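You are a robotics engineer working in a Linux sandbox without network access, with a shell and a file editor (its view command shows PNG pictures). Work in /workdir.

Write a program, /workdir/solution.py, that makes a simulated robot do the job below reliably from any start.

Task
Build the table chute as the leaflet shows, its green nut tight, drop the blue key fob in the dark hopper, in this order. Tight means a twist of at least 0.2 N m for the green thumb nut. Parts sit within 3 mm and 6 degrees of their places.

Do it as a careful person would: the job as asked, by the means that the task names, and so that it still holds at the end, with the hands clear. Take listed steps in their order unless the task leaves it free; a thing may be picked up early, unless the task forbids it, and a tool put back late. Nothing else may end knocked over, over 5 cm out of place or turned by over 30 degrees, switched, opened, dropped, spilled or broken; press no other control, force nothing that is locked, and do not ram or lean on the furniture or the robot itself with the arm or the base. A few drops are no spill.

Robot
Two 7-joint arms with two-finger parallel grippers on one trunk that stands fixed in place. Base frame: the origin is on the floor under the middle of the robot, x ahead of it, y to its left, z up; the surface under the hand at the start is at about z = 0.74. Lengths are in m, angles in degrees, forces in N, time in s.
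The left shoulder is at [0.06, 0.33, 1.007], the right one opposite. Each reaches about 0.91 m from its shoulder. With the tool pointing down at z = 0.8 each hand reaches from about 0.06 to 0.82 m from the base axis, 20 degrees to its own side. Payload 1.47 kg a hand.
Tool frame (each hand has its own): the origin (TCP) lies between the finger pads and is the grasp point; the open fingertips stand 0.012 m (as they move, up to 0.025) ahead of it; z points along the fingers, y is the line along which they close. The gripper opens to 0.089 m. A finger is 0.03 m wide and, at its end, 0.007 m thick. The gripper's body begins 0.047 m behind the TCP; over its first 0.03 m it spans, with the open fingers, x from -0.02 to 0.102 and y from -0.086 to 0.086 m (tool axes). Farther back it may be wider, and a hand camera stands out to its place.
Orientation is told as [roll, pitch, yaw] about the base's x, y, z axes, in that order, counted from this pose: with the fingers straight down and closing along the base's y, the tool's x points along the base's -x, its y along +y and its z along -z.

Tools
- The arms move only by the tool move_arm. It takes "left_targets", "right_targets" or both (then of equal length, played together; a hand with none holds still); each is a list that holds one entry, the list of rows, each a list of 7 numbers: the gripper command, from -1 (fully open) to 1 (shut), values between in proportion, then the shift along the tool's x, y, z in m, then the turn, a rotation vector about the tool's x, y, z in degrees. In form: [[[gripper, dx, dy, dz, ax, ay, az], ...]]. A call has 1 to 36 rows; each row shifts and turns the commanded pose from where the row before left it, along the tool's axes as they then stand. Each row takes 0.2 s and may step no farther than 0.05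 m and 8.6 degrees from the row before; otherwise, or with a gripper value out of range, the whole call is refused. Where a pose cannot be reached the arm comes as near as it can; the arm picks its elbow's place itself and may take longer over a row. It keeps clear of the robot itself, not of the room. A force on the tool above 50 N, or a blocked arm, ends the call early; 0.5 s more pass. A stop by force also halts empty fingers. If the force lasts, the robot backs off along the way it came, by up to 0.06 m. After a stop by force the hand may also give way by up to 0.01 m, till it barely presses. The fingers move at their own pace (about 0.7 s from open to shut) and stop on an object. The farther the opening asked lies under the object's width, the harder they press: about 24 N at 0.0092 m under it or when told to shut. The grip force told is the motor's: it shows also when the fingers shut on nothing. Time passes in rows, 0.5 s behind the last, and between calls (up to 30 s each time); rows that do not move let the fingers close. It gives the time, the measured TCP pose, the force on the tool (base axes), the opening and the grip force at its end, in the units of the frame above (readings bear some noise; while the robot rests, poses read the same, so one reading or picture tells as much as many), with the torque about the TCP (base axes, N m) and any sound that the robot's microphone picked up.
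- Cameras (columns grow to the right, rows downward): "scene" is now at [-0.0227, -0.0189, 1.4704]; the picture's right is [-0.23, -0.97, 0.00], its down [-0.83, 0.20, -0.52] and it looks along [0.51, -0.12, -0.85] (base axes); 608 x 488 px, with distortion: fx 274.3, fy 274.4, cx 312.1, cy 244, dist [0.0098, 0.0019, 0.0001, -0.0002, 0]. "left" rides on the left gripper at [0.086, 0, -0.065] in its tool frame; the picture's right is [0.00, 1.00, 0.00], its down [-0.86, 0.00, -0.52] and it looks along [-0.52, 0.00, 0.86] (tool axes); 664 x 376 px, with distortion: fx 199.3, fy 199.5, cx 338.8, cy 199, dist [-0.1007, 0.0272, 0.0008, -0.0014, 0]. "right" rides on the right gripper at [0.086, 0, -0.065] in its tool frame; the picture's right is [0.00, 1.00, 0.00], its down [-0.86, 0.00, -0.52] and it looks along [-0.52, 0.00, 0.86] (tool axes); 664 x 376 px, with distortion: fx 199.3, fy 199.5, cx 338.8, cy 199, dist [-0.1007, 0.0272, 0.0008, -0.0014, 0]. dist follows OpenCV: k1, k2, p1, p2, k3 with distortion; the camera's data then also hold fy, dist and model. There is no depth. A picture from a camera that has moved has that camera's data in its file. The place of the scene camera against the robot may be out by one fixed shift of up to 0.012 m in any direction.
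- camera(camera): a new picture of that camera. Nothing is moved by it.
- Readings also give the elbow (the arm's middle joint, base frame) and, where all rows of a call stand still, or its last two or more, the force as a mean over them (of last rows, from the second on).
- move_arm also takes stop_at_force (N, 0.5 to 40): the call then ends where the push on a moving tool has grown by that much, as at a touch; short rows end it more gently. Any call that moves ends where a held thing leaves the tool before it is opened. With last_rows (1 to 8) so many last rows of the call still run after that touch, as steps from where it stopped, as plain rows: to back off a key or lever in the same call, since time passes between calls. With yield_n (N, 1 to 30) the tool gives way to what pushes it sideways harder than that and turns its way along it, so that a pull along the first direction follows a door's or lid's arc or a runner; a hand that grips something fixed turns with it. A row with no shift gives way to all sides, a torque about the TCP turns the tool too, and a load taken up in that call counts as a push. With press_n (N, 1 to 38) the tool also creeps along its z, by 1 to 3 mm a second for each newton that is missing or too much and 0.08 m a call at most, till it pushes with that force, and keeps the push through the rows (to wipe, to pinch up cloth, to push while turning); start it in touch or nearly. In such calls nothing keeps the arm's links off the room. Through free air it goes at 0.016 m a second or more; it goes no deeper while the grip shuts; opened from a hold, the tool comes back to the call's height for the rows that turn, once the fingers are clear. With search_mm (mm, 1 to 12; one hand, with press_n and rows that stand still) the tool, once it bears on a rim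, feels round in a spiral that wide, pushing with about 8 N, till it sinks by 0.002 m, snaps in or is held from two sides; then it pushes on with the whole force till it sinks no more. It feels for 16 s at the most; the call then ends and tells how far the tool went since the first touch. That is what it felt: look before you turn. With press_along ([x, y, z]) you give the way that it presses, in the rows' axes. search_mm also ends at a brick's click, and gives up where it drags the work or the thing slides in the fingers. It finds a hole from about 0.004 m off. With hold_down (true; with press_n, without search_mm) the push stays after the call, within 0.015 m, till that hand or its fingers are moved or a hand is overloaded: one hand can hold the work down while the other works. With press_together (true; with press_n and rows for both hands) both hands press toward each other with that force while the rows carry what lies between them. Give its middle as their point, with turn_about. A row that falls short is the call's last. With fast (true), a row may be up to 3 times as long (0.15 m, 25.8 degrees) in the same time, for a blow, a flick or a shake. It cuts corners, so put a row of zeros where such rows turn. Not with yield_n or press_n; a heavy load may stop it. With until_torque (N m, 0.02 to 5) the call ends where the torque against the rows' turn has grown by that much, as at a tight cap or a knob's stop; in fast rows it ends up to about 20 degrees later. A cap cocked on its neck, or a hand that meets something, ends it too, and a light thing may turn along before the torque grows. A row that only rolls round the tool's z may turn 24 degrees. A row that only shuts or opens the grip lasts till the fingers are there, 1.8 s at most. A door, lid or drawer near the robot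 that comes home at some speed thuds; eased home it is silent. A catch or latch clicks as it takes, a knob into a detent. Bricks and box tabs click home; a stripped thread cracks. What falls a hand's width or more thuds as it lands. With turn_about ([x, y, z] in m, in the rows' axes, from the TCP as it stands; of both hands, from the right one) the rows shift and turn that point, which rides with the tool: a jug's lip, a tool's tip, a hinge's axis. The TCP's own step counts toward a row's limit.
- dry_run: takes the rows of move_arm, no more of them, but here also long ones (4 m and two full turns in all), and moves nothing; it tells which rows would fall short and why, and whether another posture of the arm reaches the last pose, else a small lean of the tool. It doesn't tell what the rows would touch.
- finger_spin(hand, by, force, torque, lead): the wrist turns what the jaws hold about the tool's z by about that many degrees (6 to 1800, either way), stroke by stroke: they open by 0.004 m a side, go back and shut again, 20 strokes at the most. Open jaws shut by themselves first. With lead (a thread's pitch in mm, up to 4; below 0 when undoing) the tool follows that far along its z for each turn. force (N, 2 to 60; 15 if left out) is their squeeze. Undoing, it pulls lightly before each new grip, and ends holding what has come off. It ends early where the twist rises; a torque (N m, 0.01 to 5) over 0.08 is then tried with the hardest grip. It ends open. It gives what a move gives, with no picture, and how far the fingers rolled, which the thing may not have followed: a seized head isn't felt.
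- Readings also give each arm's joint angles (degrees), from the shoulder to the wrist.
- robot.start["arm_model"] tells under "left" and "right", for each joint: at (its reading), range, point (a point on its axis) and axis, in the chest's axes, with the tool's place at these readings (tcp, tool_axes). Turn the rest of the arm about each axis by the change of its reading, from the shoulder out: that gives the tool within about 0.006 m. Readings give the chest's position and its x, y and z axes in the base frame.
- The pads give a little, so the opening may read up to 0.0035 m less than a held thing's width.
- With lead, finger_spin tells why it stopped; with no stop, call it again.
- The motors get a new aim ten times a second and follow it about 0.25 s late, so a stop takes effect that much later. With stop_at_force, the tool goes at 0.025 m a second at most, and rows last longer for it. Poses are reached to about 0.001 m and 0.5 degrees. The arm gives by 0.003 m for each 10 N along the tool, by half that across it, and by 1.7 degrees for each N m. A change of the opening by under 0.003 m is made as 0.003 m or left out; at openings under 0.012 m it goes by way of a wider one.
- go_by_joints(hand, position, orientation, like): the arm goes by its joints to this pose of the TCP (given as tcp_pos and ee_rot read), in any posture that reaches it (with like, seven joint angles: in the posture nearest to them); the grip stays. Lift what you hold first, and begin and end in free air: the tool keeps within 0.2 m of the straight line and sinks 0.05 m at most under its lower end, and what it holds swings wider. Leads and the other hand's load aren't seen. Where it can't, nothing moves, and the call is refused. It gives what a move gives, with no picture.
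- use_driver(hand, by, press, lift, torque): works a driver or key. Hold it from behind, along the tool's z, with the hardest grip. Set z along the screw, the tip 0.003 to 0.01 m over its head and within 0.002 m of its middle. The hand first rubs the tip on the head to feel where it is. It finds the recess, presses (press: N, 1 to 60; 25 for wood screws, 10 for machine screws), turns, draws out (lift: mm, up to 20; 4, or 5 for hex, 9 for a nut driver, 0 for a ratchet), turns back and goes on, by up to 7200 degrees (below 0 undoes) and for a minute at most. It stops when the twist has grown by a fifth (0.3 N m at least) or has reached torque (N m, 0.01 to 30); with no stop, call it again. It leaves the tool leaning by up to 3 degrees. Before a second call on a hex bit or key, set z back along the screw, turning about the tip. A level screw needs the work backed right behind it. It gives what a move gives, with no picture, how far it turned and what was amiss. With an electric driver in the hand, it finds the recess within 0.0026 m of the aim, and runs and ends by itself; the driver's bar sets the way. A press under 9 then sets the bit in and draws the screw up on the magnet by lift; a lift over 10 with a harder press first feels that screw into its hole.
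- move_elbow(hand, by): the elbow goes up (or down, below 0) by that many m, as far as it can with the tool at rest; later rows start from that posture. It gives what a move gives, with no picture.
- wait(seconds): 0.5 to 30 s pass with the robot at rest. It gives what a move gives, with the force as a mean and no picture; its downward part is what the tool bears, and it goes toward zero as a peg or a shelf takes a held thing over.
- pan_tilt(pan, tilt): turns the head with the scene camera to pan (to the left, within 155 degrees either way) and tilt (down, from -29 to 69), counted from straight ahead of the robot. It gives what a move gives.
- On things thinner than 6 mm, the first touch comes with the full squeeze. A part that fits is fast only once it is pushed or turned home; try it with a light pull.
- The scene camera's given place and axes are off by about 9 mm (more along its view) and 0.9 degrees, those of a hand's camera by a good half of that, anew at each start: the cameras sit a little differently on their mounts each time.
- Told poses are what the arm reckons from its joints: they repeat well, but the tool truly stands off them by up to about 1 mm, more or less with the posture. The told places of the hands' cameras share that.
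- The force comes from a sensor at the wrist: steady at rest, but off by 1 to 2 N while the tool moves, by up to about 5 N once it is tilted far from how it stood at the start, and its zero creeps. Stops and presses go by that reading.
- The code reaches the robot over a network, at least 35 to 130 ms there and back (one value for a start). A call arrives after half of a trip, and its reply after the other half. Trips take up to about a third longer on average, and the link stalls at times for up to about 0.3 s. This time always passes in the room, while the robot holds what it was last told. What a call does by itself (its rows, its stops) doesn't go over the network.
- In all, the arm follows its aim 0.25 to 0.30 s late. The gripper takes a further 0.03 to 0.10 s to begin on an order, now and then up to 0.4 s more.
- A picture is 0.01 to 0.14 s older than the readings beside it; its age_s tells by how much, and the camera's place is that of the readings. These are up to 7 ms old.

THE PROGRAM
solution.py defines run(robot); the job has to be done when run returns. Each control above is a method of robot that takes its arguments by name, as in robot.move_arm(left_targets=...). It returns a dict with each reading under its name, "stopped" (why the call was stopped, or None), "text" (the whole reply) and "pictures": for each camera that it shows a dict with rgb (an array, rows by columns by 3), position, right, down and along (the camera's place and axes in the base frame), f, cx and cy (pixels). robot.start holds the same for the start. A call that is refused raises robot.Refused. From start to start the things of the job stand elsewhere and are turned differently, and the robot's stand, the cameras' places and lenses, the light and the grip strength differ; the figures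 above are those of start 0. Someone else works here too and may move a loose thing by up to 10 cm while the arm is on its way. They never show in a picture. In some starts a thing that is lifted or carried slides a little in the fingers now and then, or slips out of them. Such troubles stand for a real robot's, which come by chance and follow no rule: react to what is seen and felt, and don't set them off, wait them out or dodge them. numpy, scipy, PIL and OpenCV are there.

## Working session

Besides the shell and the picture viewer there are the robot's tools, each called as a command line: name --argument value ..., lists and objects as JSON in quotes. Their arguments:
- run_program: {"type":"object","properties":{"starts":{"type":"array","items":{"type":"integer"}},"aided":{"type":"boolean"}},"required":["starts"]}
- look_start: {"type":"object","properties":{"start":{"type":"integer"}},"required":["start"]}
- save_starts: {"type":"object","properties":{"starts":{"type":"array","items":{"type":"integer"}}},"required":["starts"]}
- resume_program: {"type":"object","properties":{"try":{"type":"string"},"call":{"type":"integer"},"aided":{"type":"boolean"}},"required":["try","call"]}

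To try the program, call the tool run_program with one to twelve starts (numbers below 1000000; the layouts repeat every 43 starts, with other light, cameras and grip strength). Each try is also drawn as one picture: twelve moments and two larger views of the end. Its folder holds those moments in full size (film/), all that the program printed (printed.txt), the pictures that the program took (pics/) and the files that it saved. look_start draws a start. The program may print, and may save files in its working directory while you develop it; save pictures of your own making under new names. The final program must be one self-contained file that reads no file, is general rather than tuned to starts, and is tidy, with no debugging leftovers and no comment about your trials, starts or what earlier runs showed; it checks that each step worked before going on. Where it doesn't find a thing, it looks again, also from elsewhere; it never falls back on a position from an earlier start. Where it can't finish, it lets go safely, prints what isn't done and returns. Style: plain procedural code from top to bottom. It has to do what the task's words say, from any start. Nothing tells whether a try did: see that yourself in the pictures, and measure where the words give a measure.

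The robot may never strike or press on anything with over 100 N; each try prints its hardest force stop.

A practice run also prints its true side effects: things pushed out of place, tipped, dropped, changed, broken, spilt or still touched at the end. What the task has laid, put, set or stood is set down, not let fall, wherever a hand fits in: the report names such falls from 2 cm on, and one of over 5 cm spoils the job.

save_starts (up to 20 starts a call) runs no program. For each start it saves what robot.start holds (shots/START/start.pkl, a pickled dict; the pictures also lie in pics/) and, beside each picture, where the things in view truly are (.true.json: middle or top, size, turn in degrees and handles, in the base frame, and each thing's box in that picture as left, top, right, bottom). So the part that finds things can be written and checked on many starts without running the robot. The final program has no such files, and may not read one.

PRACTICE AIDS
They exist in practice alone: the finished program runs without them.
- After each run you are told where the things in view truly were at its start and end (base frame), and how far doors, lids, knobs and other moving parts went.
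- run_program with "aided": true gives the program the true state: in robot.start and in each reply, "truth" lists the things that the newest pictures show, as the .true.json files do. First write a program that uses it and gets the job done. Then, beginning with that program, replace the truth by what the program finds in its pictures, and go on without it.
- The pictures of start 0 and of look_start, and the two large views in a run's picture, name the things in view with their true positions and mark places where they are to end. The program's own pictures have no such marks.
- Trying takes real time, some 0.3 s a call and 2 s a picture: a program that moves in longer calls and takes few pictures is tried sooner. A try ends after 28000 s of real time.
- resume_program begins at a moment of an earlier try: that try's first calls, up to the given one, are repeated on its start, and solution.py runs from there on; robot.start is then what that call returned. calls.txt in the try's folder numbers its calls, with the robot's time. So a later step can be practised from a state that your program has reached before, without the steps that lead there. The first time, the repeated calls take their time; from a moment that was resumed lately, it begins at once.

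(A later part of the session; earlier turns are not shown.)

```bash
cd /workdir; cat src/j_work.py; cat dev/tail.py dev/drops.py dev/nut.py
```

```text
# ---------------------------------------------------------------- keeping track of things

def find_again(name, views, near=None):
    """Looks for a thing where it last was, in its rack and then on the table."""
    guesses = [PLACES[name]] if name in PLACES else []
    for board, racked in RACKED.items():
        if name in racked and (board in PLACES and follow(board, views) or find_board(board, views)):
            guesses.append(PLACES[board] @ shift(racked[name] * MM, 0, BOARD_TOP * MM))
    return find(name, views, near, guesses)


def search_near(robot, name, spot):
    """Looks from four sides of a spot for a thing, and for the loose things round it that are off their places."""
    views = look_round(robot, nearest_hand(spot), spot, 0.96, 0.07)
    moved = {other: PLACES.pop(other) for other in loose_near(name, [spot]) if other != "dish" and not follow(other, views)}
    found = find_again(name, views, spot)
    for other, place in moved.items():
        if not find(other, views, middle_of(other, place)):
            PLACES[other] = place
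    return found


def search_for(robot, name):
    """Looks for a thing where it last was, then over the whole table, lower each time, and close to what shows there."""
    if name in PLACES and search_near(robot, name, middle_of(name)):
        return True
    for plan in SURVEYS:
        views = survey(robot, *plan)
        spots = [middle_of(name)] if find_again(name, views) else likely_spots(name, views, STANCES[name][1], None)[:2]
        if any(search_near(robot, name, spot) for spot in spots):
            return True
    return False


def has_slid(view):
    """Fits the held thing in the hand; tells whether it clearly sits otherwise than it was gripped."""
    model, tool, gripped = MODELS[HELD["name"]], view["tool"], held_pose(view["tool"])
    fingers = [(hand_model(view["width"], True), tool)]
    pinch = tool @ shift(z=(fingertip(view["width"]) - 10) * MM)
    lever = pinch[:3, 3] - carry(gripped, model["middle"])
    firm = fit(model, gripped, [view], stiffness_of((6, 1, 0.1), (0.03, 0.2, 0.03), tool[:3, :3]), fingers, in_hand=True)
    sliding, results = stiffness_of((0.6, 0.3, 1.5), (0.03, 2, 0.03), tool[:3, :3], lever), []
    for drop, angle in np.mgrid[0:0.009:0.004, -8:9:4].reshape(2, -1).T:
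        start = raised(pinch @ turn("y", angle) @ inverse(pinch) @ gripped, -drop)
        pose = fit(model, start, [view], sliding, fingers, (6, 4, 3, 2), True)
        likely = np.less(apart(inverse(gripped) @ pinch, inverse(pose) @ pinch), (0.009, 12)).all()
        results.append((support(model, pose, [view], fingers, True) * likely, pose))
    backing, slid = max(results, key=lambda entry: entry[0])
    moved = np.linalg.norm(carry(slid, model["corners"]) - carry(firm, model["corners"]), axis=1).max()
    clear = moved > 0.0025 and backing > max(support(model, firm, [view], fingers, True) + 0.13, 0.35)
    HELD["hold"] = inverse(slid if clear else between(gripped, firm, 0.4)) @ tool
    return clear


def plate_offset(view):
    """The shift by which this view sees the plate off its place; it makes up for the arm's and the camera's errors."""
    model, place = MODELS["plate"], PLACES["plate"]
    blockers = blockers_for("plate") + [(MODELS[HELD["name"]], held_pose(view["tool"]))]
    pose = fit(model, place, [view], stiffness_of((1, 1, 0.01), (0.005, 0.005, 0.005)), blockers)
    return pose @ inverse(place)


def sits_home(name, views):
    """Whether the views show a part in its place."""
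    backing, pose = settle(name, PLACES[name], views, (4, 3, 2))
    return (backing > 0.33 and np.linalg.norm(middle_of(name, pose) - middle_of(name)) < 0.003
            and apart(pose, PLACES[name])[1] < 5)


# ---------------------------------------------------------------- taking

def still_held(robot, move):
    """Whether the fingers, shut anew, stand on the thing. If they don't, it has fallen somewhere under the hand."""
    hand = move["hand"]
    set_grip(robot, hand, 0)
    if abs(width_of(hand) - move["width"]) < min(4, 0.6 * move["width"]):
        return True
    if HELD:
        PLACES[move["name"]] = set_at(move["name"], STANCES[move["name"]][0], ground_under(tool_of(hand)[:3, 3]))
        HELD.clear()
    return False


def let_go(robot, hand, opening, way):
    glide(robot, hand, tool_of(hand))
    set_grip(robot, hand, opening)
    glide(robot, hand, shift(*way) @ AIMS[hand], stop_at_force=8)


def take(robot, move):
    """Comes to a thing with two looks, grips it and lifts it. Tells "held", "lost" or "again" for a new plan."""
    name, hand, (opening, way) = move["name"], move["hand"], move["coming"]
    planned = PLACES[name]
    tool = planned @ move["hold"]
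    if use(robot, hand):
        set_grip(robot, hand, opening)
    if BUSY["hand"] != hand or not travel(robot, hand, shift(*way) @ tool):
        FAILED.append((hand, tool))
        return "again"
    for share, least in ((0.5, SEEN), (0, 0.3)):
        if not follow(name, [look(robot, hand)], least):
            FAILED.append((hand, tool))
            return "lost"
        if np.linalg.norm(middle_of(name) - middle_of(name, planned)) > 0.005 or apart(planned, PLACES[name])[1] > 7:
            return "again"
        tool = PLACES[name] @ move["hold"]
        reached = glide(robot, hand, shift(*way * (share + 0.4)) @ tool, shift(*way * share) @ tool, stop_at_force=5)
        if not reached:
            break
    if not (reached and still_held(robot, move)):
        FAILED.append((hand, tool))
        let_go(robot, hand, opening, way)
        return "lost"
    HELD.update(name=name, hold=move["hold"])
    del PLACES[name]
    glide(robot, hand, raised(tool, LIFT), stop_at_force=15)
    return "held" if still_held(robot, move) else "lost"


# ---------------------------------------------------------------- putting

def height_over(hand, goal):
    return middle_of(HELD["name"], held_pose(tool_of(hand)))[2] - middle_of(HELD["name"], goal)[2]


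def touch_down(robot, hand, goal, depth):
    """Lowers the held thing, slowly from just above the mouth of its seat on, till it touches."""
    tool = goal @ HELD["hold"]
    if glide(robot, hand, raised(tool, depth + 0.006), stop_at_force=4):
        glide(robot, hand, raised(tool, -0.006), pace=0.003, stop_at_force=4)


def feel_home(robot, hand, goal, depth, reach):
    """Lowers the held part and feels round for its seat if it stands on the rim; tells whether it is in."""
    touch_down(robot, hand, goal, depth)
    if height_over(hand, goal) > 0.003:
        press_down(robot, hand, 7)
    if height_over(hand, goal) > 0.003:
        press_down(robot, hand, 12, search_mm=reach)
    if height_over(hand, goal) < depth - 0.005:
        press_down(robot, hand, 14)
    return abs(height_over(hand, goal)) < min(depth - 0.005, 0.008)


def thread_holds(robot, hand):
    """Whether the held nut resists a light pull."""
    start = tool_of(hand)
    holds = not glide(robot, hand, raised(start, 0.005), pace=0.002, stop_at_force=3)
    glide(robot, hand, start, pace=0.002, stop_at_force=4)
    return holds


def start_thread(robot, hand, goal, depth, reach):
    """Sets the nut on the stud's tip and feels round if need be; tells whether the thread has taken it."""
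    touch_down(robot, hand, goal, depth)
    if thread_holds(robot, hand):
        return True
    press_down(robot, hand, 8, search_mm=reach)
    return thread_holds(robot, hand)


def twist_on(hand, axis):
    """The torque (N m) about an upright axis that works against screwing down."""
    return READING[hand + "_moment"][2] + np.cross(tool_of(hand)[:3, 3] - axis, force_of(hand))[2]


def screw_poses(axis, start, first, last):
    return [screwed(axis, degrees) @ start for degrees in np.linspace(first, last, int(abs(last - first) / 7.9) + 2)[1:]]


def tighten(robot, move):
    """Screws the nut down stroke by stroke, and once it is snug in small steps; tells whether it is home and tight."""
    hand, start, stud = move["hand"], AIMS[move["hand"]], middle_of("nut", move["goal"])
    axis = stud + np.clip(middle_of("nut", held_pose(start)) - stud, -MM, MM)
    lowest = carry(start, hand_model(NUT_OPENING, True)["corners"])[:, 2].min()
    home = raised(start, move["goal"][2, 3] + OVER_ARM - lowest)
    stroke, turned, snug = max(stroke_from(hand, home), 30), 0, False
    for _ in range(12 * 360 // stroke):
        zero, twist = twist_on(hand, axis), 0
        set_grip(robot, hand, 0)
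        if snug:
            for degrees in range(3, min(stroke, 45) + 1, 3):
                glide(robot, hand, screwed(axis, degrees) @ start)
                twist = max(twist, twist_on(hand, axis) - zero)
                if twist > 1.4 * TIGHT:
                    break
            if twist > 1.1 * TIGHT:
                return turned > 4 * 360
            snug = twist > 0.7 * TIGHT
        else:
            snug = not glide(robot, hand, *screw_poses(axis, start, 0, stroke), until_torque=0.7 * TIGHT)
        degrees = apart(start, tool_of(hand))[1]
        turned += degrees
        set_grip(robot, hand, NUT_OPENING)
        start = raised(home, max(THREAD - PITCH * turned / 360, 0))
        glide(robot, hand, *screw_poses(axis, start, degrees, 0))
        if apart(start, tool_of(hand))[0] > 1.3 * MM:
            AIMS[hand] = tool_of(hand)
            glide(robot, hand, start)
    return False


def lower(robot, move, view, reach):
    """Brings the held thing down to its goal from where it hovers; tells whether it is there."""
    name, hand = move["name"], move["hand"]
    if not move["home"]:
        touch_down(robot, hand, move["goal"], 0.004)
        return height_over(hand, move["goal"]) < 0.012
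    goal, depth = plate_offset(view) @ move["goal"], seat_of(name)[1]
    if name == "fob":
        glide(robot, hand, raised(goal, depth) @ HELD["hold"], goal @ HELD["hold"], stop_at_force=4)
        return height_over(hand, goal) < depth / 2
    return (start_thread if name == "nut" else feel_home)(robot, hand, goal, depth, reach)


def carry_to_goal(robot, move):
    """Brings the held thing to its goal, or else to a rest on the table; gives the move that ended there, or None."""
    hand, misses, slid = move["hand"], 0, False
    for _ in range(9):
        arrived = travel(robot, hand, hover_over(move) @ HELD["hold"])
        if not still_held(robot, move):
            return None
        if not arrived:
            glide(robot, hand, raised(tool_of(hand), 0.015), stop_at_force=10)
        view = look(robot, hand)
        slid = has_slid(view) and not slid
        if not slid:
            if arrived and lower(robot, move, view, 4 + 3 * misses):
                return move
            if arrived:
                glide(robot, hand, raised(tool_of(hand), move["rise"] - height_over(hand, move["goal"])), stop_at_force=15)
            misses += 1
            FAILED.append((hand, move["goal"] @ HELD["hold"]))
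        move = goal_for_held(move, misses < 3)
        if move is None:
            break
    return None


def put(robot, move):
    """Seats the held thing or sets it down, lets go and looks at it. Tells "home", "again", "lost" or "stuck"."""
    name, hand = move["name"], move["hand"]
    ended = carry_to_goal(robot, move)
    if ended is None:
        if HELD:
            glide(robot, hand, raised(tool_of(hand), TABLE_Z - tool_of(hand)[2, 3]), stop_at_force=4)
            PLACES[name] = held_pose(tool_of(hand))
            HELD.clear()
            let_go(robot, hand, openings(move["width"])[1], STAND_OFF * UP)
        return "lost"
    tight = name != "nut" or not ended["home"] or tighten(robot, ended)
    PLACES[name] = ended["goal"]
    HELD.clear()
    let_go(robot, hand, *ended["going"])
    if not ended["home"]:
        return "again" if lies_level(name, ended["goal"]) else "lost"
    if not tight:
        return "stuck"
    if name == "fob":
        del PLACES[name]
        return "home"
    if sits_home(name, [look(robot, hand)]) or sits_home(name, look_round(robot, hand, middle_of(name), 0.96, 0.07)):
        return "home"
    return "stuck" if name == "nut" else "lost"


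def shove(robot, move):
    """Pushes a thing along the ground with shut fingers. Tells "lost" for a part, which has to be looked at anew, or "again"."""
    name, hand, tool, way = move["name"], move["hand"], move["tool"], move["way"]
    SHOVED.append(name)
    if not use(robot, hand):
        return "again"
    set_grip(robot, hand, 0)
    if not travel(robot, hand, shift(*move["way out"]) @ tool):
        return "again"
    if glide(robot, hand, raised(tool, 0.005), tool, stop_at_force=4):
        glide(robot, hand, shift(*way * (move["slack"] + move["length"])) @ tool, stop_at_force=10)
        PLACES[name] = shift(*way * max((tool_of(hand) - tool)[:3, 3] @ way - move["slack"], 0)) @ PLACES[name]
    glide(robot, hand, raised(tool, 0.005), shift(*move["way out"]) @ tool, stop_at_force=8)
    if name == "dish":
        follow(name, [look(robot, hand)])
    return "again" if name == "dish" else "lost"


# ---------------------------------------------------------------- the job

def build(robot, name):
    """Brings one part home; tells whether that worked."""
    lost = None if name in PLACES else name
    FAILED.clear()
    for _ in range(14):
        if lost and not search_for(robot, lost) and lost == name:
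            return False
        move, lost = next_move(name), None
        if move is None:
            return False
        state = shove(robot, move) if "way" in move else take(robot, move)
        if state == "held":
            state = put(robot, move)
        if state in ("home", "stuck"):
            return state == "home"
        if state == "lost":
            lost = move["name"]
    return False


def take_stock(robot):
    """Finds all things, from afar first and then with close views of the plate, and again while a part is missing."""
    views = [make_view(hand, robot.start["pictures"][hand], tool_of(hand), width_of(hand)) for hand in HANDS]
    find_plate(views)
    use(robot, "left")
    views += survey(robot, *SURVEYS[0])
    find_plate(views)
    calibrate(views, ["plate"], (6, 6, 5, 4, 3, 2), False)
    calibrate(views, ["plate"], (5, 4, 3, 2))
    find_leaflet(views)
    find_the_rest(views)
    for hand in sorted(HANDS, key=lambda hand: hand != BUSY["hand"]):
        views += look_round(robot, hand, carry(PLACES["plate"], np.array([-0.02, 0.08, 0])), 0.89, 0.03)
    calibrate(views, ["plate"], (3, 2, 2))
    find_the_rest(views)
    for plan in SURVEYS[1:]:
        if any(name not in PLACES for name in ORDER):
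            views += survey(robot, *plan)
            find_the_rest(views)


def run(robot):
    note(robot.start)
    for hand in HANDS:
        ARMS[hand], AIMS[hand] = arm_geometry(robot.start, hand), tool_of(hand)
        GRIPS[hand], MOUNTS[hand] = OPEN, np.eye(4)
    take_stock(robot)
    for name in ORDER:
        if not build(robot, name):
            print("Not done:", ", ".join(ORDER[ORDER.index(name):]))
            break
        BUILT.append(name)
    park(robot, BUSY["hand"])


# ---- development logging
import pickle as _pk, time as _tm, traceback as _tb
_LOG = open('dev.txt', 'w'); _SHOTS = []; _DEPTH = [0]; _TRUTH = {}; _CALLS = [0]; _INHAND = {}; _QUIET = []
np.set_printoptions(precision=1, suppress=True, linewidth=200)
_TN={"short pillar":"short pillar","medium pillar":"medium pillar","tall pillar":"tall pillar","low section":"low slide section","medium section":"medium slide section","high section":"high-walled slide section","hopper":"dark hopper","nut":"green thumb nut","guard":"orange dish guard","sign":"green sign","fob":"blue key fob","dish":"clear dish","print board":"print board","pillar board":"pillar board","leaflet":"chute leaflet"}
def _log(*a):
    print('%4d %6.1f ' % (_CALLS[0], READING.get('time', 0)) + '  ' * _DEPTH[0], *a, file=_LOG, flush=True)
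def _brief(x):
    if isinstance(x, dict):
        if 'coming' in x:
            a, b = (PLACES[x['name']] if x['name'] in PLACES else np.eye(4)) @ x['hold'], x['goal'] @ x['hold']
            return '<%s %s c%.1f w%.0f tilt %.0f/%.0f cam %.0f/%.0f open %.0f/%.0f>' % (x['name'], x['hand'], x['cost'], x['width'], tilt_of(a), tilt_of(b), heading(a), heading(b), x['coming'][0], x['going'][0]) + ('' if x['home'] else ' TABLE %s' % (x['goal'][:3, 3] * 1000))
        if 'way' in x: return '<SHOVE %s %s c%.1f tilt %.0f by %s>' % (x['name'], x['hand'], x['cost'], tilt_of(x['tool']), x['way'] * x['length'] * 1000)
        return 'view' if 'image' in x else 'dict'
    if isinstance(x, np.ndarray): return '%s y%.0f' % (x[:3, 3] * 1000, heading(x)) if x.shape == (4, 4) else str(x * 1000 if np.abs(x).max() < 2 else x)
    if isinstance(x, (list, tuple)): return '[%d]' % len(x) if len(x) > 3 or isinstance(x, list) else '(' + ','.join(map(_brief, x)) + ')'
    if isinstance(x, (float, np.floating)): return '%.3f' % x
    return '' if isinstance(x, _Robot) else str(x)
def _state(): return {**{k: v for k, v in PLACES.items()}, **({'held': HELD['hold']} if HELD else {})}
def _wrap(name, changes=False):
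    if name not in globals(): return
    f = globals()[name]
    def g(*a, **k):
        before, t = _state(), _tm.process_time()
        if name in ('take', 'put', 'search_for', 'tighten', 'shove'): _log(name, *map(_brief, a[:2]))
        _DEPTH[0] += 1
        if name == 'tighten': _QUIET.append(1)
        try: r = f(*a, **k)
        finally: _DEPTH[0] -= 1
        extra = ''
        if name == 'tighten': _QUIET.clear()
        if changes:
            for n, p in _state().items():
                if n in before and p is not before[n] and (n == 'plate' or n not in BUILT):
                    if n == 'held': d = to_step(inverse(p) @ before[n]); d[:3] = carry(inverse(p), MODELS[HELD['name']]['middle']) - carry(inverse(before[n]), MODELS[HELD['name']]['middle'])
                    else: d = np.r_[middle_of(n, p) - middle_of(n, before[n]), to_step(p @ inverse(before[n]))[3:]]
                    extra += ' %s%s' % (n, d * [1e3, 1e3, 1e3, 57.3, 57.3, 57.3])
        if name == 'feel_home': extra = 'seated-aim %s seated-global %s' % ((middle_of(HELD['name'], held_pose(tool_of(a[1]))) - middle_of(HELD['name'], a[2])) * 1000, (middle_of(HELD['name'], held_pose(tool_of(a[1]))) - middle_of(HELD['name'], homes_of(HELD['name'])[0])) * 1000)
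        if name == 'search_near':
            t0 = _TRUTH.get(_TN[a[1]], {})
            extra = 'true %s tilt %s' % (np.array(t0.get('centre', [0] * 3)) * 1000, t0.get('tilt')) + (' err %s tilt %.0f' % ((middle_of(a[1]) - t0.get('centre', 0)) * 1000, np.degrees(np.arccos(np.clip(PLACES[a[1]][2, 2], -1, 1)))) if r else '')
        if name == 'find_the_rest': extra = str([n for n in _TN if n not in PLACES])
        if name in ('follow', 'sits_home'): extra += ' sup %.2f' % settle(a[0], PLACES[a[0]], a[1])[0]
        if name == 'take_stock': extra = 'plate %s %.2f missing %s' % (PLACES['plate'][:2, 3] * 1000, heading(PLACES['plate']), [n for n in _TN if n not in PLACES])
        _log('=', name, _brief(r), extra, 'cpu%.0f' % (_tm.process_time() - t) if _tm.process_time() - t > 1 else '')
        return r
    globals()[name] = g
class _Robot:
    def __init__(s, r): s.r, s.start, s.Refused = r, r.start, r.Refused
    def __getattr__(s, n):
        def g(**k):
            _CALLS[0] += 1
            hand = k.get('hand') or k.get('camera') or ('left' if 'left_targets' in k else 'right')
            try: r = getattr(s.r, n)(**k)
            except s.r.Refused as e:
                _log('!REFUSED', n, e); raise
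            for t in r.get('truth') or []:
                t = t if isinstance(t, dict) else {}
                if 'centre' in t:
                    old = _TRUTH.get(t['name'])
                    if old and np.linalg.norm(np.subtract(old['centre'], t['centre'])) > 0.0025 and t['name'] != _TN.get(HELD.get('name')):
                        _log('#MOVED', t['name'], old['centre'], old['yaw'], '->', t['centre'], t['yaw'], t['tilt'])
                    _TRUTH[t['name']] = t
                    if t['name'] == _TN.get(HELD.get('name')) and n != 'camera' and not _QUIET:
                        T = pose_of(r[hand + '_tcp_pos'], Rotation.from_euler('xyz', r[hand + '_ee_rot'], degrees=True).as_matrix() @ FINGERS_DOWN)
                        now = carry(inverse(T), np.array(t['centre'])) * 1000
                        if _INHAND.get('name') == t['name'] and np.linalg.norm(now - _INHAND['at']) > 2.2:
                            _log('#SLID', t['name'], now - _INHAND['at'], 'gravity', -T[2, :3], 'tilt', _INHAND['tilt'], t['tilt'])
                        if _INHAND.get('name') != t['name'] or np.linalg.norm(now - _INHAND['at']) > 2.2: _INHAND.update(name=t['name'], at=now, tilt=t['tilt'])
            if not HELD: _INHAND.clear()
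            if n == 'camera':
                pic = {a: b for a, b in r['pictures'][hand].items() if a != 'rgb'}
                _SHOTS.append(dict(call=_CALLS[0], hand=hand, pic=pic, tool=tool_of(hand), width=width_of(hand), places=dict(PLACES), mounts=dict(MOUNTS), held=dict(HELD), built=list(BUILT), truth=r.get('truth'), reading={a: b for a, b in READING.items() if a not in ('pictures', 'truth', 'text', 'arm_model')}))
                t = _TRUTH.get(_TN.get(HELD.get('name')))
                _log('.look', hand, 'held err %s yaw %s tilt %s' % ((middle_of(HELD['name'], held_pose(tool_of(hand))) - t['centre']) * 1000, t['yaw'], t['tilt']) if t and r.get('truth') else '')
                return r
            rows = (k.get('left_targets') or k.get('right_targets') or [[]])[0]
            opts = {a: b for a, b in k.items() if a not in ('left_targets', 'right_targets', 'hand', 'position', 'orientation', 'like', 'press_along')}
            odd = ''
            if n == 'go_by_joints':
                odd = 'dt%.1f dq%.0f off%.0f' % (r['time'] - READING['time'], np.abs(np.subtract(k['like'], joints_of(hand))).max(), np.abs(np.subtract(k['like'], r[hand + '_joint angles'])).max())
            said = [l for l in r['text'].split('\n') if l.strip() and l.split(':')[0].strip() not in r]
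            _log('.' + n, hand[0], len(rows) or '', opts or '', odd, np.array(r[hand + '_tcp_pos']) * 1000, 'F', np.array(r[hand + '_force']), 'M%.2f nut %s %s' % (r[hand + '_moment'][2], _TRUTH.get(_TN['nut'], {}).get('yaw'), _TRUTH.get(_TN['nut'], {}).get('centre', [0] * 3)[2]) if HELD.get('name') == 'nut' else '', 'w%.1f' % (r[hand + '_grip_width'] * 1000), (r['stopped'] or '').split('; the commanded')[0].replace('the force on the tool changed by as much as was asked', 'touch').replace('stopped in ', '').replace(' (%s hand)' % hand, ''), ' | '.join(said)[:400],
                 {a: r[a] for a in r if a not in s.start and a not in ('stopped', 'text', 'truth') and not any(w in a for w in ('mean force', 'joints allow', 'stopped in'))} or '')
            return r
        return g
for _n in ('take', 'put', 'next_move', 'park', 'take_stock', 'search_for', 'search_near', 'tighten', 'feel_home', 'goal_for_held', 'start_thread', 'find_again', 'find_the_rest', 'shove', 'in_the_way', 'plate_offset'): _wrap(_n)
for _n in ('follow', 'has_slid', 'sits_home'): _wrap(_n, True)
_run = run
def run(robot):
    try: _run(_Robot(robot))
    except Exception:
        _log(_tb.format_exc()); print(_tb.format_exc()[-600:])
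    _pk.dump(_SHOTS, open('shots.pkl', 'wb'))


# ---- development: drop each part once, and go on after a failure where that makes sense
_DROPPED = []
_put0 = put
def put(robot, move):
    name, hand = move["name"], move["hand"]
    if name in _DROPPED or name not in _DROP_NAMES: return _put0(robot, move)
    _DROPPED.append(name)
    rng = np.random.default_rng(int(READING["time"] * 100))
    start = AIMS[hand]
    for _ in range(20):
        way = turn("z", rng.normal(0, 50))[:3, :3] @ unit((move["goal"] - held_pose(start))[:3, 3] * (1, 1, 0)) * rng.uniform(0.005, 0.035)
        up = rng.uniform(0.02, 0.033)
        poses = [shift(*(way * max(k - 1, 0) + UP * up * min(k, 3.5))) @ start for k in range(7)]
        joints = [best_posture(ARMS[hand], p, joints_of(hand))[0] for p in poses]
        if all(j is not None for j in joints) and min(room_at(hand, p, j) for p, j in list(zip(poses, joints))[2:]) > 0.012: break
    else:
        poses = [raised(start, 0.012 * k) for k in range(7)]
    rows = [row(hand, to_step(inverse(a) @ b)) for a, b in zip(poses, poses[1:])]
    for r in rows[3:]: r[0] = float(1 - 2 * min(move["width"] + 14, OPEN) / OPEN)
    _log("INJECT", name)
    send(robot, hand, rows)
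    AIMS[hand] = tool_of(hand)
    return _put0(robot, move) if still_held(robot, move) else "lost"

def run(robot):
    note(robot.start)
    for hand in HANDS:
        ARMS[hand], AIMS[hand] = arm_geometry(robot.start, hand), tool_of(hand)
        GRIPS[hand], MOUNTS[hand] = OPEN, np.eye(4)
    take_stock(robot)
    needs = {**PILLAR_UNDER, "nut": "hopper", "fob": "hopper"}
    for name in ORDER:
        if name in needs and needs[name] not in BUILT: continue
        if build(robot, name): BUILT.append(name)
        else: print("FAILED", name); _log("#FAILED", name)
    park(robot, BUSY["hand"])
_DROP_NAMES = ORDER
exec_marker = None
_TIMES = {"nut": 3, "sign": 2, "fob": 2}
_put1 = put
def put(robot, move):
    name, hand = move["name"], move["hand"]
    if name not in _TIMES or not move["home"]: return _put0(robot, move)
    if _TIMES[name] == 0 or name == "nut" and _TRUTH[_TN["nut"]]["tilt"] > 150: return _put0(robot, move)
    _TIMES[name] -= 1
    if name != "nut":
        if name in _DROPPED: _DROPPED.remove(name)
        return _put1(robot, move)
    goals = [raised(g, 0.03) for g, _ in rests_for("nut", [resting_on("nut", (1, 0, 0.25)), resting_on("nut", (1, 0, -0.2))])]
    opts = [(reach_cost(hand, g @ p @ HELD["hold"], []) + 2 * (g[2, 2] > 0), k, j) for k, g in enumerate(goals) for j, p in enumerate(likenesses("nut")) if tilt_of(g @ p @ HELD["hold"]) < 100]
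    for c, k, j in sorted(opts)[:30]:
        T = goals[k] @ likenesses("nut")[j] @ HELD["hold"]
        T = raised(T, max(0.03 - room_for(hand_model(40), T, enough=0.05), 0))
        if route_to(hand, T) and travel(robot, hand, T): break
    _log("INJECT nut")
    set_grip(robot, hand, 60)
    still_held(robot, move)
    return "lost"

def run(robot):
    note(robot.start)
    for hand in HANDS:
        ARMS[hand], AIMS[hand] = arm_geometry(robot.start, hand), tool_of(hand)
        GRIPS[hand], MOUNTS[hand] = OPEN, np.eye(4)
    take_stock(robot)
    for name in ("hopper", "nut", "sign", "fob"):
        if build(robot, name): BUILT.append(name)
        else: print("FAILED", name); _log("#FAILED", name)
    park(robot, BUSY["hand"])
```

```bash
cd /workdir; ls runs | tail -20; cat dev/L.sh; cat dev/sum.py; wc -l runs/019_start4/dev.txt; grep -n -v '^\s*[0-9]* *[0-9.]* *\.\(look\|move_arm\|go_by\)' runs/019_start4/dev.txt | cut -c1-200 | head -100
```

```text
011_start2
011_start5
011_start6
011_start8
012_start1
013_start3
014_start0
015_start0
016_start0
016_start1
016_start3
017_start1
018_start11
018_start14
018_start2
018_start5
019_start17
019_start22
019_start4
019_start9
#!/bin/sh
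# L.sh RUN FROM TO : raw lines by call number
awk -v a=$2 -v b=$3 '$1>=a && $1<=b' runs/$1/dev.txt | sed -e "s/stop_at_force/saf/; s/the left tool went since the first touch/went/; s/the right tool went since the first touch/went/; s/it sank and bears again, or is held from two sides/sank/; s/  */ /g; s/\.move_arm/mv/; s/\.go_by_joints/gj/; s/'//g" | cut -c1-${4:-200}
"sum.py RUNPREFIX : the notable lines of the runs' logs"
import sys,glob,re,os
N=int(os.environ.get('N',24))
for d in sorted(glob.glob('runs/%s*'%sys.argv[1]),key=lambda d:int(re.sub(r'\D','',d.split('start')[1]))):
    L=open(d+'/dev.txt').read().split('\n');o=[];miss=[];tw=''
    for k,l in enumerate(L):
        s=re.sub(r'\s+',' ',l).strip();w=s.split(' ');t=' '.join(w[:1]+w[2:]).replace("'",'')
        m=re.search(r'= feel_home (\w+) seated-aim \[ ?(\S+) (\S+) ',s)
        if m: miss.append('%.1f'%(float(m[2])**2+float(m[3])**2)**.5+('' if m[1]=='True' else '!'))
        if '= tighten' in s: tw='nut %s M%s'%(w[4],re.search(r' M(\S+)',L[k-1])[1] if ' M' in L[k-1] else '?')
        if (re.search(r'#SLID|#MOVED|REFUSED|Traceback|Error|= (take|put) (again|lost|stuck)|= (has_slid) True|= (feel_home|start_thread|sits_home|follow|park|find_again|search_for) False|= search_near|#FAILED|  shove |SHOVE|= next_move None|= goal_for_held|TABLE.*cpu|left the|blocked|above 50|too high',s)
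            or '= find_the_rest' in s and '[]' not in s or 'sound' in s or ('touch' in s and re.search(r"force': (5|6|8|10|15)\}",s))):
            if '#MOVED' in s and re.search(r'fob|nut',s) and k>len(L)-40: continue
            if "#SLID" in s and (not os.environ.get("SLID") and ("INJECT" in L[k-1] or max(abs(float(x)) for x in re.search(r"\[(.*?)\]",s)[1].split())<3.4)) or "= put lost" in s: continue
            if "REFUSED" in s and o and "REFUSED" in o[-1]: o[-1]+=" "+w[0];continue
            o.append('  '+t[:int(sys.argv[2]) if len(sys.argv)>2 else 150])
    print(d[5:],'calls',L[-2].split()[0],'t',L[-2].split()[1],'aim',' '.join(miss),tw);print('\n'.join(o[:N]+(['  ...']+o[-4:] if len(o)>N else [])))
1218 runs/019_start4/dev.txt
2:   1    3.3    = park True  
13:  11   16.4    = park True  
23:  20   32.1      = follow True  dish[-0.4 -0.6  1.  -0.8  0.3  0.2] sup 0.81 
24:  20   32.1      = follow True  guard[ 0.5  0.2  1.1  0.   2.5 -0.2] sup 0.86 
25:  20   32.1    = find_the_rest None [] cpu38
36:  30   79.6    = park True  
48:  41   96.9      = follow True  dish[ 0.6  0.6  3.  -1.2 -2.   0.5] sup 0.82 
49:  41   96.9      = follow True  guard[ 0.7 -0.   1.2 -0.8  0.2  0.5] sup 0.72 
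50:  41   96.9    = find_the_rest None [] cpu3
51:  41   96.9  = take_stock None plate [ 439.8 -165.3] -0.01 missing [] cpu53
52:  41   96.9  = next_move <hopper right c1.7 w32 tilt 0/0 cam -30/-0 open 52/52>  cpu3
53:  41   96.9  take  <hopper right c1.7 w32 tilt 0/0 cam -30/-0 open 52/52>
56:  43  108.0    = park True  
60:  46  113.3    = follow True  hopper[-0.2  0.1  0.   0.   0.  -0. ] sup 0.63 
63:  48  116.0    = follow True  hopper[-0.5 -0.1  0.   0.   0.  -0. ] sup 0.60 
68:  52  123.5  = take held  
69:  52  123.5  put  <hopper right c1.7 w32 tilt 0/0 cam 90/-0 open 52/52>
71:  54  124.7    #SLID dark hopper [-1.  -0.1  4.7] gravity [ 0. -0.  1.] tilt 0 4
77:  58  132.0    = has_slid True  held[-1.7  0.1 12.6  0.  10.4  0. ] 
78:  58  132.0    = goal_for_held <hopper right c1.3 w32 tilt 10/10 cam 90/-45 open 52/52> TABLE [ 619.9 -425.4  740. ]  
85:  64  141.5    = has_slid False  held[ 0.   0.3 -0.  -0.  -0.   0. ] 
89:  68  146.3    #MOVED dark hopper [0.643, -0.448, 0.769] -135.0 -> [0.644, -0.449, 0.762] -135.0 0
92:  69  151.5  = put again  cpu1
93:  69  151.5  = next_move <hopper right c1.4 w32 tilt 0/0 cam -45/-0 open 52/52>  cpu3
94:  69  151.5  take  <hopper right c1.4 w32 tilt 0/0 cam -45/-0 open 52/52>
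98:  72  156.8    = follow True  hopper[ 4.2 -4.2  0.   0.   0.  -0.3] sup 0.63 
99:  72  156.8  = take again  
100:  72  156.8  = next_move <hopper right c1.4 w32 tilt 0/0 cam -45/-0 open 52/52>  cpu3
101:  72  156.8  take  <hopper right c1.4 w32 tilt 0/0 cam -45/-0 open 52/52>
105:  75  161.8    = follow True  hopper[-0.3  0.4  0.   0.   0.   0. ] sup 0.65 
108:  77  164.5    = follow True  hopper[0.2 0.  0.  0.  0.  0. ] sup 0.57 
113:  81  172.0  = take held  
114:  81  172.0  put  <hopper right c1.4 w32 tilt 0/0 cam 90/-0 open 52/52>
121:  87  182.1    = has_slid False  held[-0.3  0.2 -0.  -0.  -0.   0. ] 
122:  87  182.1    = plate_offset [ 0.1 -0.6 -0. ] y0  
127:  91  189.5    = feel_home True seated-aim [-0.4  0.5 -0.3] seated-global [-0.2 -0.1 -0.3] 
129:  93  190.6    #MOVED dark hopper [0.469, 0.063, 0.984] -90.0 -> [0.467, 0.063, 0.981] -90.0 4
133:  95  196.2    = sits_home True  sup 0.40 
134:  95  196.2  = put home  
135:  95  196.2  = next_move <nut right c3.0 w27 tilt 0/0 cam 115/165 open 47/47>  cpu7
136:  95  196.2  take  <nut right c3.0 w27 tilt 0/0 cam 115/165 open 47/47>
141:  99  211.9    = follow True  nut[-0.6 -0.4 -0.  -0.   0.  -0. ] sup 0.85 
142: 100  211.9    #MOVED green thumb nut [0.533, -0.543, 0.747] -120.0 -> [0.482, -0.561, 0.747] -106.0 0
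145: 101  214.6    = follow False  sup 0.10 
146: 101  214.6  = take lost  
147: 101  214.6  search_for  nut
157: 110  230.5      = find_again True  
158: 110  230.5    = search_near True true [ 482. -561.  747.] tilt 0 err [-0.6 -0.6 -0.5] tilt 0 
159: 110  230.5  = search_for True  
160: 110  230.5  = next_move <nut right c3.0 w27 tilt 0/0 cam -30/165 open 47/47>  cpu7
161: 110  230.5  take  <nut right c3.0 w27 tilt 0/0 cam -30/165 open 47/47>
165: 113  242.5    = follow True  nut[-0.   0.2 -0.  -0.  -0.   0. ] sup 0.85 
168: 115  245.2    = follow True  nut[-0.1  0.   0.  -0.  -0.  -0. ] sup 0.79 
173: 119  252.4  = take held  
174: 119  252.4  put  <nut right c3.0 w27 tilt 0/0 cam -30/165 open 47/47>
176: 121  254.8    #SLID green thumb nut [ 0.8  0.1 -2.5] gravity [ 0.5 -0.9  0.2] tilt 0 79
180: 123  262.4    INJECT nut
181: 124  262.4    #SLID green thumb nut [153.3   0.2   5.4] gravity [ 0.5 -0.8  0.2] tilt 79 0
184: 125  264.8  = put lost  cpu1
185: 125  264.8  search_for  nut
188: 127  270.5      = park True  
201: 139  287.2      = follow True  short pillar[ 0.3 -0.1 -0.   0.   0.  -2.2] sup 0.68 
202: 139  287.2      = find_again True  
203: 139  287.2    = search_near True true [ 307. -119.  747.] tilt 0 err [ 0.1  0.5 -0.5] tilt 0 cpu1
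204: 139  287.2  = search_for True  cpu1
205: 139  287.2  = next_move <nut left c4.0 w27 tilt 0/0 cam -90/15 open 47/47>  cpu15
206: 139  287.2  take  <nut left c4.0 w27 tilt 0/0 cam -90/15 open 47/47>
212: 144  312.0    = follow True  nut[-0.1  1.   0.  -0.  -0.  -0. ] sup 0.80 
215: 146  314.6    = follow True  nut[-0.1 -0.1  0.   0.   0.  -0. ] sup 0.63 
220: 150  322.1  = take held  
221: 150  322.1  put  <nut left c4.0 w27 tilt 0/0 cam -90/15 open 47/47>
224: 153  327.7    #MOVED dark hopper [0.467, 0.063, 0.981] -90.0 -> [0.465, 0.061, 0.973] -89.0 18
226: 153  329.5    INJECT nut
227: 154  329.5    #SLID green thumb nut [ 117.1 -157.3   32. ] gravity [ 0.3 -0.9  0.3] tilt 0 90
229: 155  334.8    #SLID green thumb nut [ -3.   -9.1 -17.1] gravity [ 0.3 -0.9  0.3] tilt 90 90
231: 155  336.2  = put lost  cpu5
232: 155  336.2  search_for  nut
234: 157  337.8      #MOVED dark hopper [0.464, 0.062, 0.973] -90.0 -> [0.509, 0.065, 1.142] -90.0 23
236: 158  339.9      #MOVED dark hopper [0.509, 0.065, 1.142] -90.0 -> [0.366, -0.009, 1.095] -123.0 90
239: 160  342.5      #MOVED dark hopper [0.366, -0.009, 1.095] -123.0 -> [0.366, -0.008, 1.135] -123.0 90
241: 161  343.9      #MOVED dark hopper [0.366, -0.008, 1.135] -123.0 -> [0.335, 0.051, 1.224] -33.0 88
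243: 162  346.3      #MOVED dark hopper [0.335, 0.051, 1.224] -33.0 -> [0.334, 0.05, 1.184] -33.0 89
246: 164  348.8      #MOVED dark hopper [0.334, 0.05, 1.184] -33.0 -> [0.276, 0.02, 1.184] 53.0 88
249: 165  351.5      = follow True  short pillar[-0.1  0.2 -0.   0.   0.   1.3] sup 0.65 
250: 165  351.5      = find_again True  
251: 165  351.5    = search_near True true [346. -58. 753.] tilt 90 err [-0.2  1.3 -1.5] tilt 89 cpu1
252: 165  351.5  = search_for True  cpu1
253: 165  351.5    = in_the_way None  cpu5
254: 165  351.5  = next_move <nut left c45.1 w27 tilt 33/14 cam -96/52 open 47/47> TABLE [291.1  11.  751.1]  cpu41
255: 165  351.5  take  <nut left c45.1 w27 tilt 33/14 cam -96/52 open 47/47> TABLE [291.1  11.  751.1]
257: 167  382.9    #MOVED dark hopper [0.276, 0.02, 1.183] 52.0 -> [0.276, 0.02, 1.223] 52.0 88
259: 168  384.2    #MOVED dark hopper [0.276, 0.02, 1.223] 52.0 -> [0.31, -0.102, 1.076] -127.0 91
261: 169  387.8    #MOVED dark hopper [0.31, -0.102, 1.076] -127.0 -> [0.31, -0.102, 1.036] -127.0 90
263: 170  388.9    #MOVED dark hopper [0.31, -0.102, 1.036] -127.0 -> [0.31, -0.102, 0.997] -127.0 91
266: 171  391.4    = follow True  nut[ 0.4  1.7  0.   0.  -0.   2.8] sup 0.86 
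267: 172  391.4    #MOVED dark hopper [0.31, -0.102, 0.997] -127.0 -> [0.326, -0.085, 0.963] -124.0 90
270: 173  394.1    = follow True  nut[-0.3  1.1  0.   0.  -0.  -1. ] sup 0.56 
271: 174  394.1    #MOVED dark hopper [0.326, -0.085, 0.963] -124.0 -> [0.34, -0.068, 0.929] -125.0 90
274: 176  398.0    #MOVED dark hopper [0.34, -0.068, 0.929] -125.0 -> [0.339, -0.068, 0.969] -125.0 90
277: 177  401.4  = take held  
```

```bash
cd /workdir; dev/L.sh 019_start4 52 70 220; echo; dev/L.sh 019_start4 150 166 220; grep -n -E 'above|blocked|too high|94' runs/019_start4/dev.txt | grep -v MOVED | cut -c1-220 | head -20; cat runs/019_start4/printed.txt | tail -20
```

```text
 52 122.6 mv r 1 [ 531.3 -392.2 806.1] F [ 0. -0.1 -0.6] w32.0 
 52 123.5 = take held 
 52 123.5 put <hopper right c1.7 w32 tilt 0/0 cam 90/-0 open 52/52>
 53 123.5 mv r 2 [ 531.6 -392.5 845.9] F [ 0.2 -0.4 -0.7] w32.0 
 54 124.7 #SLID dark hopper [-1. -0.1 4.7] gravity [ 0. -0. 1.] tilt 0 4
 54 124.7 gj r dt2.6 dq75 off2 [ 521.4 62.7 1103. ] F [-0.1 -0.2 -0.5] w32.0 
 55 127.3 mv r 2 [ 521.6 62.9 1062.1] F [-0.3 -0.3 -0.8] w32.0 
 56 128.5 mv r 2 {saf: 6} [ 521.8 62.1 1022.3] F [-0.1 -0.3 -0.8] w32.0 
 57 131.1 mv r 1 [ 521.8 62.2 1022.6] F [-0.2 -0.3 -0.5] w32.0 
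 58 132.0 .look right held err [0.2 0.3 5.5] yaw -90.0 tilt 4
 58 132.0 = has_slid True held[-1.7 0.1 12.6 0. 10.4 0. ] 
 58 132.0 = goal_for_held <hopper right c1.3 w32 tilt 10/10 cam 90/-45 open 52/52> TABLE [ 619.9 -425.4 740. ] 
 59 132.0 mv r 2 [ 521.6 62.5 1063.1] F [ 0.1 -0.3 -0.7] w32.0 
 60 134.4 gj r dt2.0 dq54 off1 [ 653. -479.4 976.3] F [ 0. -0.2 -0.7] w32.0 
 61 136.4 mv r 5 [ 680.3 -485.8 827.9] F [-0.2 -0.1 -0.7] w32.0 
 62 138.1 mv r 2 {saf: 6} [ 680.5 -486.1 789.1] F [-0.3 -0.3 -0.3] w32.0 
 63 140.6 mv r 1 [ 680.3 -486.1 788.8] F [ 0.1 -0.1 -0.3] w32.0 
 64 141.5 .look right held err [-2.2 2.6 -6.7] yaw -135.0 tilt 6
 64 141.5 = has_slid False held[ 0. 0.3 -0. -0. -0. 0. ] 
 65 141.5 mv r 2 {saf: 4} [ 680.3 -485. 778.8] F [ 0. -0.3 -0.6] w32.0 
 66 143.2 mv r 7 {saf: 4} [ 681.5 -486.5 768.6] F [ 0.1 -0.3 0.1] w32.0 row 7: touch 
 67 145.2 mv r 2 [ 681.5 -486.5 768.6] F [-0.1 -0.2 0.2] w32.0 
 68 146.3 #MOVED dark hopper [0.643, -0.448, 0.769] -135.0 -> [0.644, -0.449, 0.762] -135.0 0
 68 146.3 mv r 1 [ 681.5 -486.5 768.6] F [-0.3 -0.2 -0.1] w51.9 
 69 147.4 mv r 3 {saf: 8} [ 691.2 -496.5 846.8] F [ 0. -0.1 -0.3] w51.9 
 69 151.5 = put again cpu1
 69 151.5 = next_move <hopper right c1.4 w32 tilt 0/0 cam -45/-0 open 52/52> cpu3
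 69 151.5 take <hopper right c1.4 w32 tilt 0/0 cam -45/-0 open 52/52>
 70 151.5 mv r 1 [ 691.2 -496.4 847. ] F [-0.2 -0.1 -0.2] w51.9 

 150 321.2 mv l 1 [ 307.2 -117.3 809.6] F [-0.2 -0.4 -0.3] M-0.01 nut -144.0 0.787 w27.3 
 150 322.1 = take held 
 150 322.1 put <nut left c4.0 w27 tilt 0/0 cam -90/15 open 47/47>
 151 322.1 mv l 2 [ 307.6 -117.7 849.7] F [ 0. -0.4 -0.4] M-0.01 nut -144.0 0.827 w27.3 
 152 325.1 gj l dt2.6 dq88 off1 [ 353.8 -28.9 1087.5] F [ 0.9 -2. 1.6] M-0.32 nut -99.0 1.083 w27.3 
 153 327.7 #MOVED dark hopper [0.467, 0.063, 0.981] -90.0 -> [0.465, 0.061, 0.973] -89.0 18
 153 327.7 mv l 7 [321.3 2.3 938.5] F [-2. -2.5 2.1] M-0.33 nut -112.0 0.931 w27.3 row 6: the force on the tool passed its limit at 58 N (the readings are from after the stop) {stops so far: 1, the hardest at 58 N}
 153 329.5 INJECT nut
 154 329.5 #SLID green thumb nut [ 117.1 -157.3 32. ] gravity [ 0.3 -0.9 0.3] tilt 0 90
 154 329.5 mv l 1 [320.9 3.4 946.5] F [1.4 0.3 2.2] M-0.18 nut 9.0 0.754 w60.1 {heard: thud, stops so far: 1, the hardest at 58 N}
 155 334.8 #SLID green thumb nut [ -3. -9.1 -17.1] gravity [ 0.3 -0.9 0.3] tilt 90 90
 155 334.8 mv l 1 [320.6 3.7 947. ] F [ 0.3 -0.6 2.9] M-0.25 nut -14.0 0.753 w0.0 {stops so far: 1, the hardest at 58 N}
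 155 336.2 = put lost cpu5
 155 336.2 search_for nut
 156 336.2 mv l 1 [320.5 3.6 946.9] F [ 0.1 -0.5 2.7] w88.9 {stops so far: 1, the hardest at 58 N}
 157 337.8 #MOVED dark hopper [0.464, 0.062, 0.973] -90.0 -> [0.509, 0.065, 1.142] -90.0 23
 157 337.8 mv l 7 [ 365. 4.4 1127.7] F [ 0.2 -1.9 -0.8] w88.9 {stops so far: 1, the hardest at 58 N}
 158 339.9 #MOVED dark hopper [0.509, 0.065, 1.142] -90.0 -> [0.366, -0.009, 1.095] -123.0 90
 158 339.9 gj l dt2.6 dq83 off1 [312.3 -65.6 960.5] F [-0.2 -0.4 -1. ] w88.9 {stops so far: 1, the hardest at 58 N}
 159 342.5 .look left 
 160 342.5 #MOVED dark hopper [0.366, -0.009, 1.095] -123.0 -> [0.366, -0.008, 1.135] -123.0 90
 160 342.5 mv l 2 [ 312.8 -65.7 1000.4] F [-0.2 -0.4 -0.8] w88.9 {stops so far: 1, the hardest at 58 N}
 161 343.9 #MOVED dark hopper [0.366, -0.008, 1.135] -123.0 -> [0.335, 0.051, 1.224] -33.0 88
 161 343.9 gj l dt2.4 dq79 off8 [ 390.9 -3.9 1089.7] F [ 0.1 0.9 -0.9] w88.9 {stops so far: 1, the hardest at 58 N}
 162 346.3 #MOVED dark hopper [0.335, 0.051, 1.224] -33.0 -> [0.334, 0.05, 1.184] -33.0 89
 162 346.3 mv l 2 {saf: 6} [ 390.4 -4.5 1049.9] F [-0.4 -0.3 -0.8] w88.9 {stops so far: 1, the hardest at 58 N}
 163 348.8 .look left 
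 164 348.8 #MOVED dark hopper [0.334, 0.05, 1.184] -33.0 -> [0.276, 0.02, 1.184] 53.0 88
 164 348.8 gj l dt2.7 dq83 off2 [ 334.6 72. 1050.3] F [ 0.1 -0.3 -0.5] w88.9 {stops so far: 1, the hardest at 58 N}
 165 351.5 .look left 
 165 351.5 = follow True short pillar[-0.1 0.2 -0. 0. 0. 1.3] sup 0.65 
 165 351.5 = find_again True 
 165 351.5 = search_near True true [346. -58. 753.] tilt 90 err [-0.2 1.3 -1.5] tilt 89 cpu1
 165 351.5 = search_for True cpu1
 165 351.5 = in_the_way None cpu5
 165 351.5 = next_move <nut left c45.1 w27 tilt 33/14 cam -96/52 open 47/47> TABLE [291.1 11. 751.1] cpu41
 165 351.5 take <nut left c45.1 w27 tilt 33/14 cam -96/52 open 47/47> TABLE [291.1 11. 751.1]
 166 351.5 mv l 1 [ 334.7 72.2 1049.8] F [ 0.1 -0.5 -0.6] w47.2 {stops so far: 1, the hardest at 58 N}
3:   2    3.3    .move_arm l 1   [ 504.9   83.5 1094.6] F [ 0.1 -0.1 -0.1]  w88.9   
45:  39   94.2    .look left 
46:  40   94.2    .go_by_joints l   dt2.7 dq85 off3 [389.8 -85.2 889.9] F [ 0.  -0.6 -0.1]  w88.9   
131:  94  192.1    .move_arm r 3 {'stop_at_force': 8}  [ 522.4   62.6 1065.5] F [-0.3 -0.1 -0.3]  w51.9   
228: 154  329.5    .move_arm l 1   [320.9   3.4 946.5] F [1.4 0.3 2.2] M-0.18 nut 9.0 0.754 w60.1   {'heard': 'thud', 'stops so far': '1, the hardest at 58 N'}
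230: 155  334.8    .move_arm l 1   [320.6   3.7 947. ] F [ 0.3 -0.6  2.9] M-0.25 nut -14.0 0.753 w0.0   {'stops so far': '1, the hardest at 58 N'}
233: 156  336.2      .move_arm l 1   [320.5   3.6 946.9] F [ 0.1 -0.5  2.7]  w88.9   {'stops so far': '1, the hardest at 58 N'}
269: 173  394.1    .look left 
270: 173  394.1    = follow True  nut[-0.3  1.1  0.   0.  -0.  -1. ] sup 0.56 
272: 174  394.1    .move_arm l 3 {'stop_at_force': 5}  [338.4 -57.3 775. ] F [-0.7 -0.8 -1. ]  w47.2   {'stops so far': '1, the hardest at 58 N'}
275: 176  398.0    .move_arm l 2 {'stop_at_force': 15}  [338.1 -57.5 815.2] F [-1.  -1.  -1.3] M-0.02 nut -13.0 0.794 w27.3   {'stops so far': '1, the hardest at 58 N'}
276: 177  400.5    .move_arm l 1   [338.  -57.4 815. ] F [-1.2 -0.9 -1.4] M-0.03 nut -13.0 0.794 w27.3   {'stops so far': '1, the hardest at 58 N'}
310: 194  427.6      .go_by_joints l   dt2.5 dq80 off0 [ 364.2    4.5 1050.1] F [-0.3 -0.7 -0.7]  w88.9   {'stops so far': '1, the hardest at 58 N'}
374: 224  494.8    = goal_for_held <nut left c1.5 w27 tilt 0/0 cam -15/-15 open 47/47>  
376: 225  494.8    .move_arm l 2   [ 520.7   62.9 1066.3] F [-0.3 -0.7 -0.7] M0.00 nut 150.0 1.044 w26.5   {'stops so far': '1, the hardest at 58 N'}
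430: 250  540.5    = goal_for_held <nut left c0.5 w27 tilt 0/0 cam -15/-150 open 47/47> TABLE [294.8  14.8 740. ]  
434: 252  542.4    .go_by_joints l   dt4.2 dq172 off0 [ 294.6   15.1 1029.8] F [ 0.1 -0.9 -0.8] M-0.01 nut -15.0 1.007 w26.5   {'stops so far': '1, the hardest at 58 N'}
437: 253  546.6    .move_arm l 6   [294.2  15.1 829.7] F [-0.2 -0.9 -1.2] M0.00 nut -15.0 0.809 w26.5   {'stops so far': '1, the hardest at 58 N'}
439: 254  548.5    .move_arm l 2 {'stop_at_force': 6}  [294.6  15.1 789.6] F [ 0.1 -0.5 -0.9] M-0.01 nut -15.0 0.769 w26.5   {'stops so far': '1, the hardest at 58 N'}
440: 255  551.2    .move_arm l 1   [294.5  15.3 789.3] F [ 0.3 -0.6 -0.9] M0.00 nut -15.0 0.768 w26.5   {'stops so far': '1, the hardest at 58 N'}
FAILED nut
ne 987, in sightings
    for ground in likely_spots(name, views, stance, near):
                  ~~~~~~~~~~~~^^^^^^^^^^^^^^^^^^^^^^^^^^^
  File "solution.py", line 971, in likely_spots
    return [ground_under(spot) for spot in coloured_spots(views, COLOURS[name], size[:2].mean(), size[2], near)]
                                           ~~~~~~~~~~~~~~^^^^^^^^^^^^^^^^^^^^^^^^^^^^^^^^^^^^^^^^^^^^^^^^^^^^^^
  File "solution.py", line 868, in coloured_spots
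    votes = (total / weight).reshape(shape)
            ^^^^^^^^^^^^^^^^^^^^^^^^
AttributeError: 'float' object has no attribute 'reshape'
```

```bash
cd /workdir; grep -n -E 'passed its limit|blocked' runs/019_start*/dev.txt | cut -c1-260; N=70 python3 dev/sum.py 019_start17 170 | tail -45
```

```text
runs/019_start4/dev.txt:225: 153  327.7    .move_arm l 7   [321.3   2.3 938.5] F [-2.  -2.5  2.1] M-0.33 nut -112.0 0.931 w27.3 row 6: the force on the tool passed its limit at 58 N (the readings are from after the stop)  {'stops so far': '1, the hardest at 58
runs/019_start4/dev.txt:818: 497 1126.4    .move_arm r 8   [347.4   5.5 874.3] F [-2.2  2.4 -2.1] M0.19 nut -52.0 0.866 w27.3 row 8: the force on the tool passed its limit at 50 N (the readings are from after the stop)  {'the right wrist leant on something, up
runs/019_start4/dev.txt:820: 498 1128.6    .move_arm r 7   [360.5 -23.9 871.8] F [-3.   1.   1.1] M0.23 nut -45.0 0.862 w27.3 row 3: the force on the tool passed its limit at 94 N (the readings are from after the stop)  {'the right wrist leant on something, up
  275 = start_thread False
  276 = goal_for_held <nut left c5.2 w27 tilt 10/10 cam -75/-150 open 47/47>
  278 !REFUSED go_by_joints it found no way there; nothing moved 279
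  280 #SLID green thumb nut [ 0. 0.6 -4. ] gravity [ 0. -0.2 1. ] tilt 180 167
  282 !REFUSED go_by_joints it found no way there; nothing moved
  287 = has_slid True held[-0.8 -0.2 -3.3 0. -0.9 -0. ]
  287 = goal_for_held None cpu1
  300 = search_near True true [671. 62. 984.] tilt 175 err [ 1.2 0.2 -0.2] tilt 1
  321 = start_thread False
  322 = goal_for_held <nut left c6.9 w27 tilt 10/10 cam -90/150 open 47/47>
  324 !REFUSED go_by_joints it found no way there; nothing moved 325 328
  341 = start_thread False
  342 = goal_for_held <nut left c8.0 w27 tilt 10/10 cam -90/120 open 47/39>
  355 = start_thread False
  356 = goal_for_held <nut left c1.2 w27 tilt 10/10 cam -90/0 open 47/47> TABLE [445.5 95.7 740. ]
  367 = put again cpu3
  368 = take again
  369 = take again
  370 = take again
  371 = take again
  372 = take again
  373 = take again
  374 = take again
  374 #FAILED nut
  374 = park False
  374 = take again
  374 = park False
  374 = take again
  374 = park False
  374 = take again
  374 = park False
  374 = take again
  374 = park False
  374 = take again
  374 = park False
  374 = take again
  374 = park False
  374 = take again
  374 = park False
  374 = take again
  ...
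  380 = park False
  380 = take again
  380 #FAILED fob
  380 = park False
```

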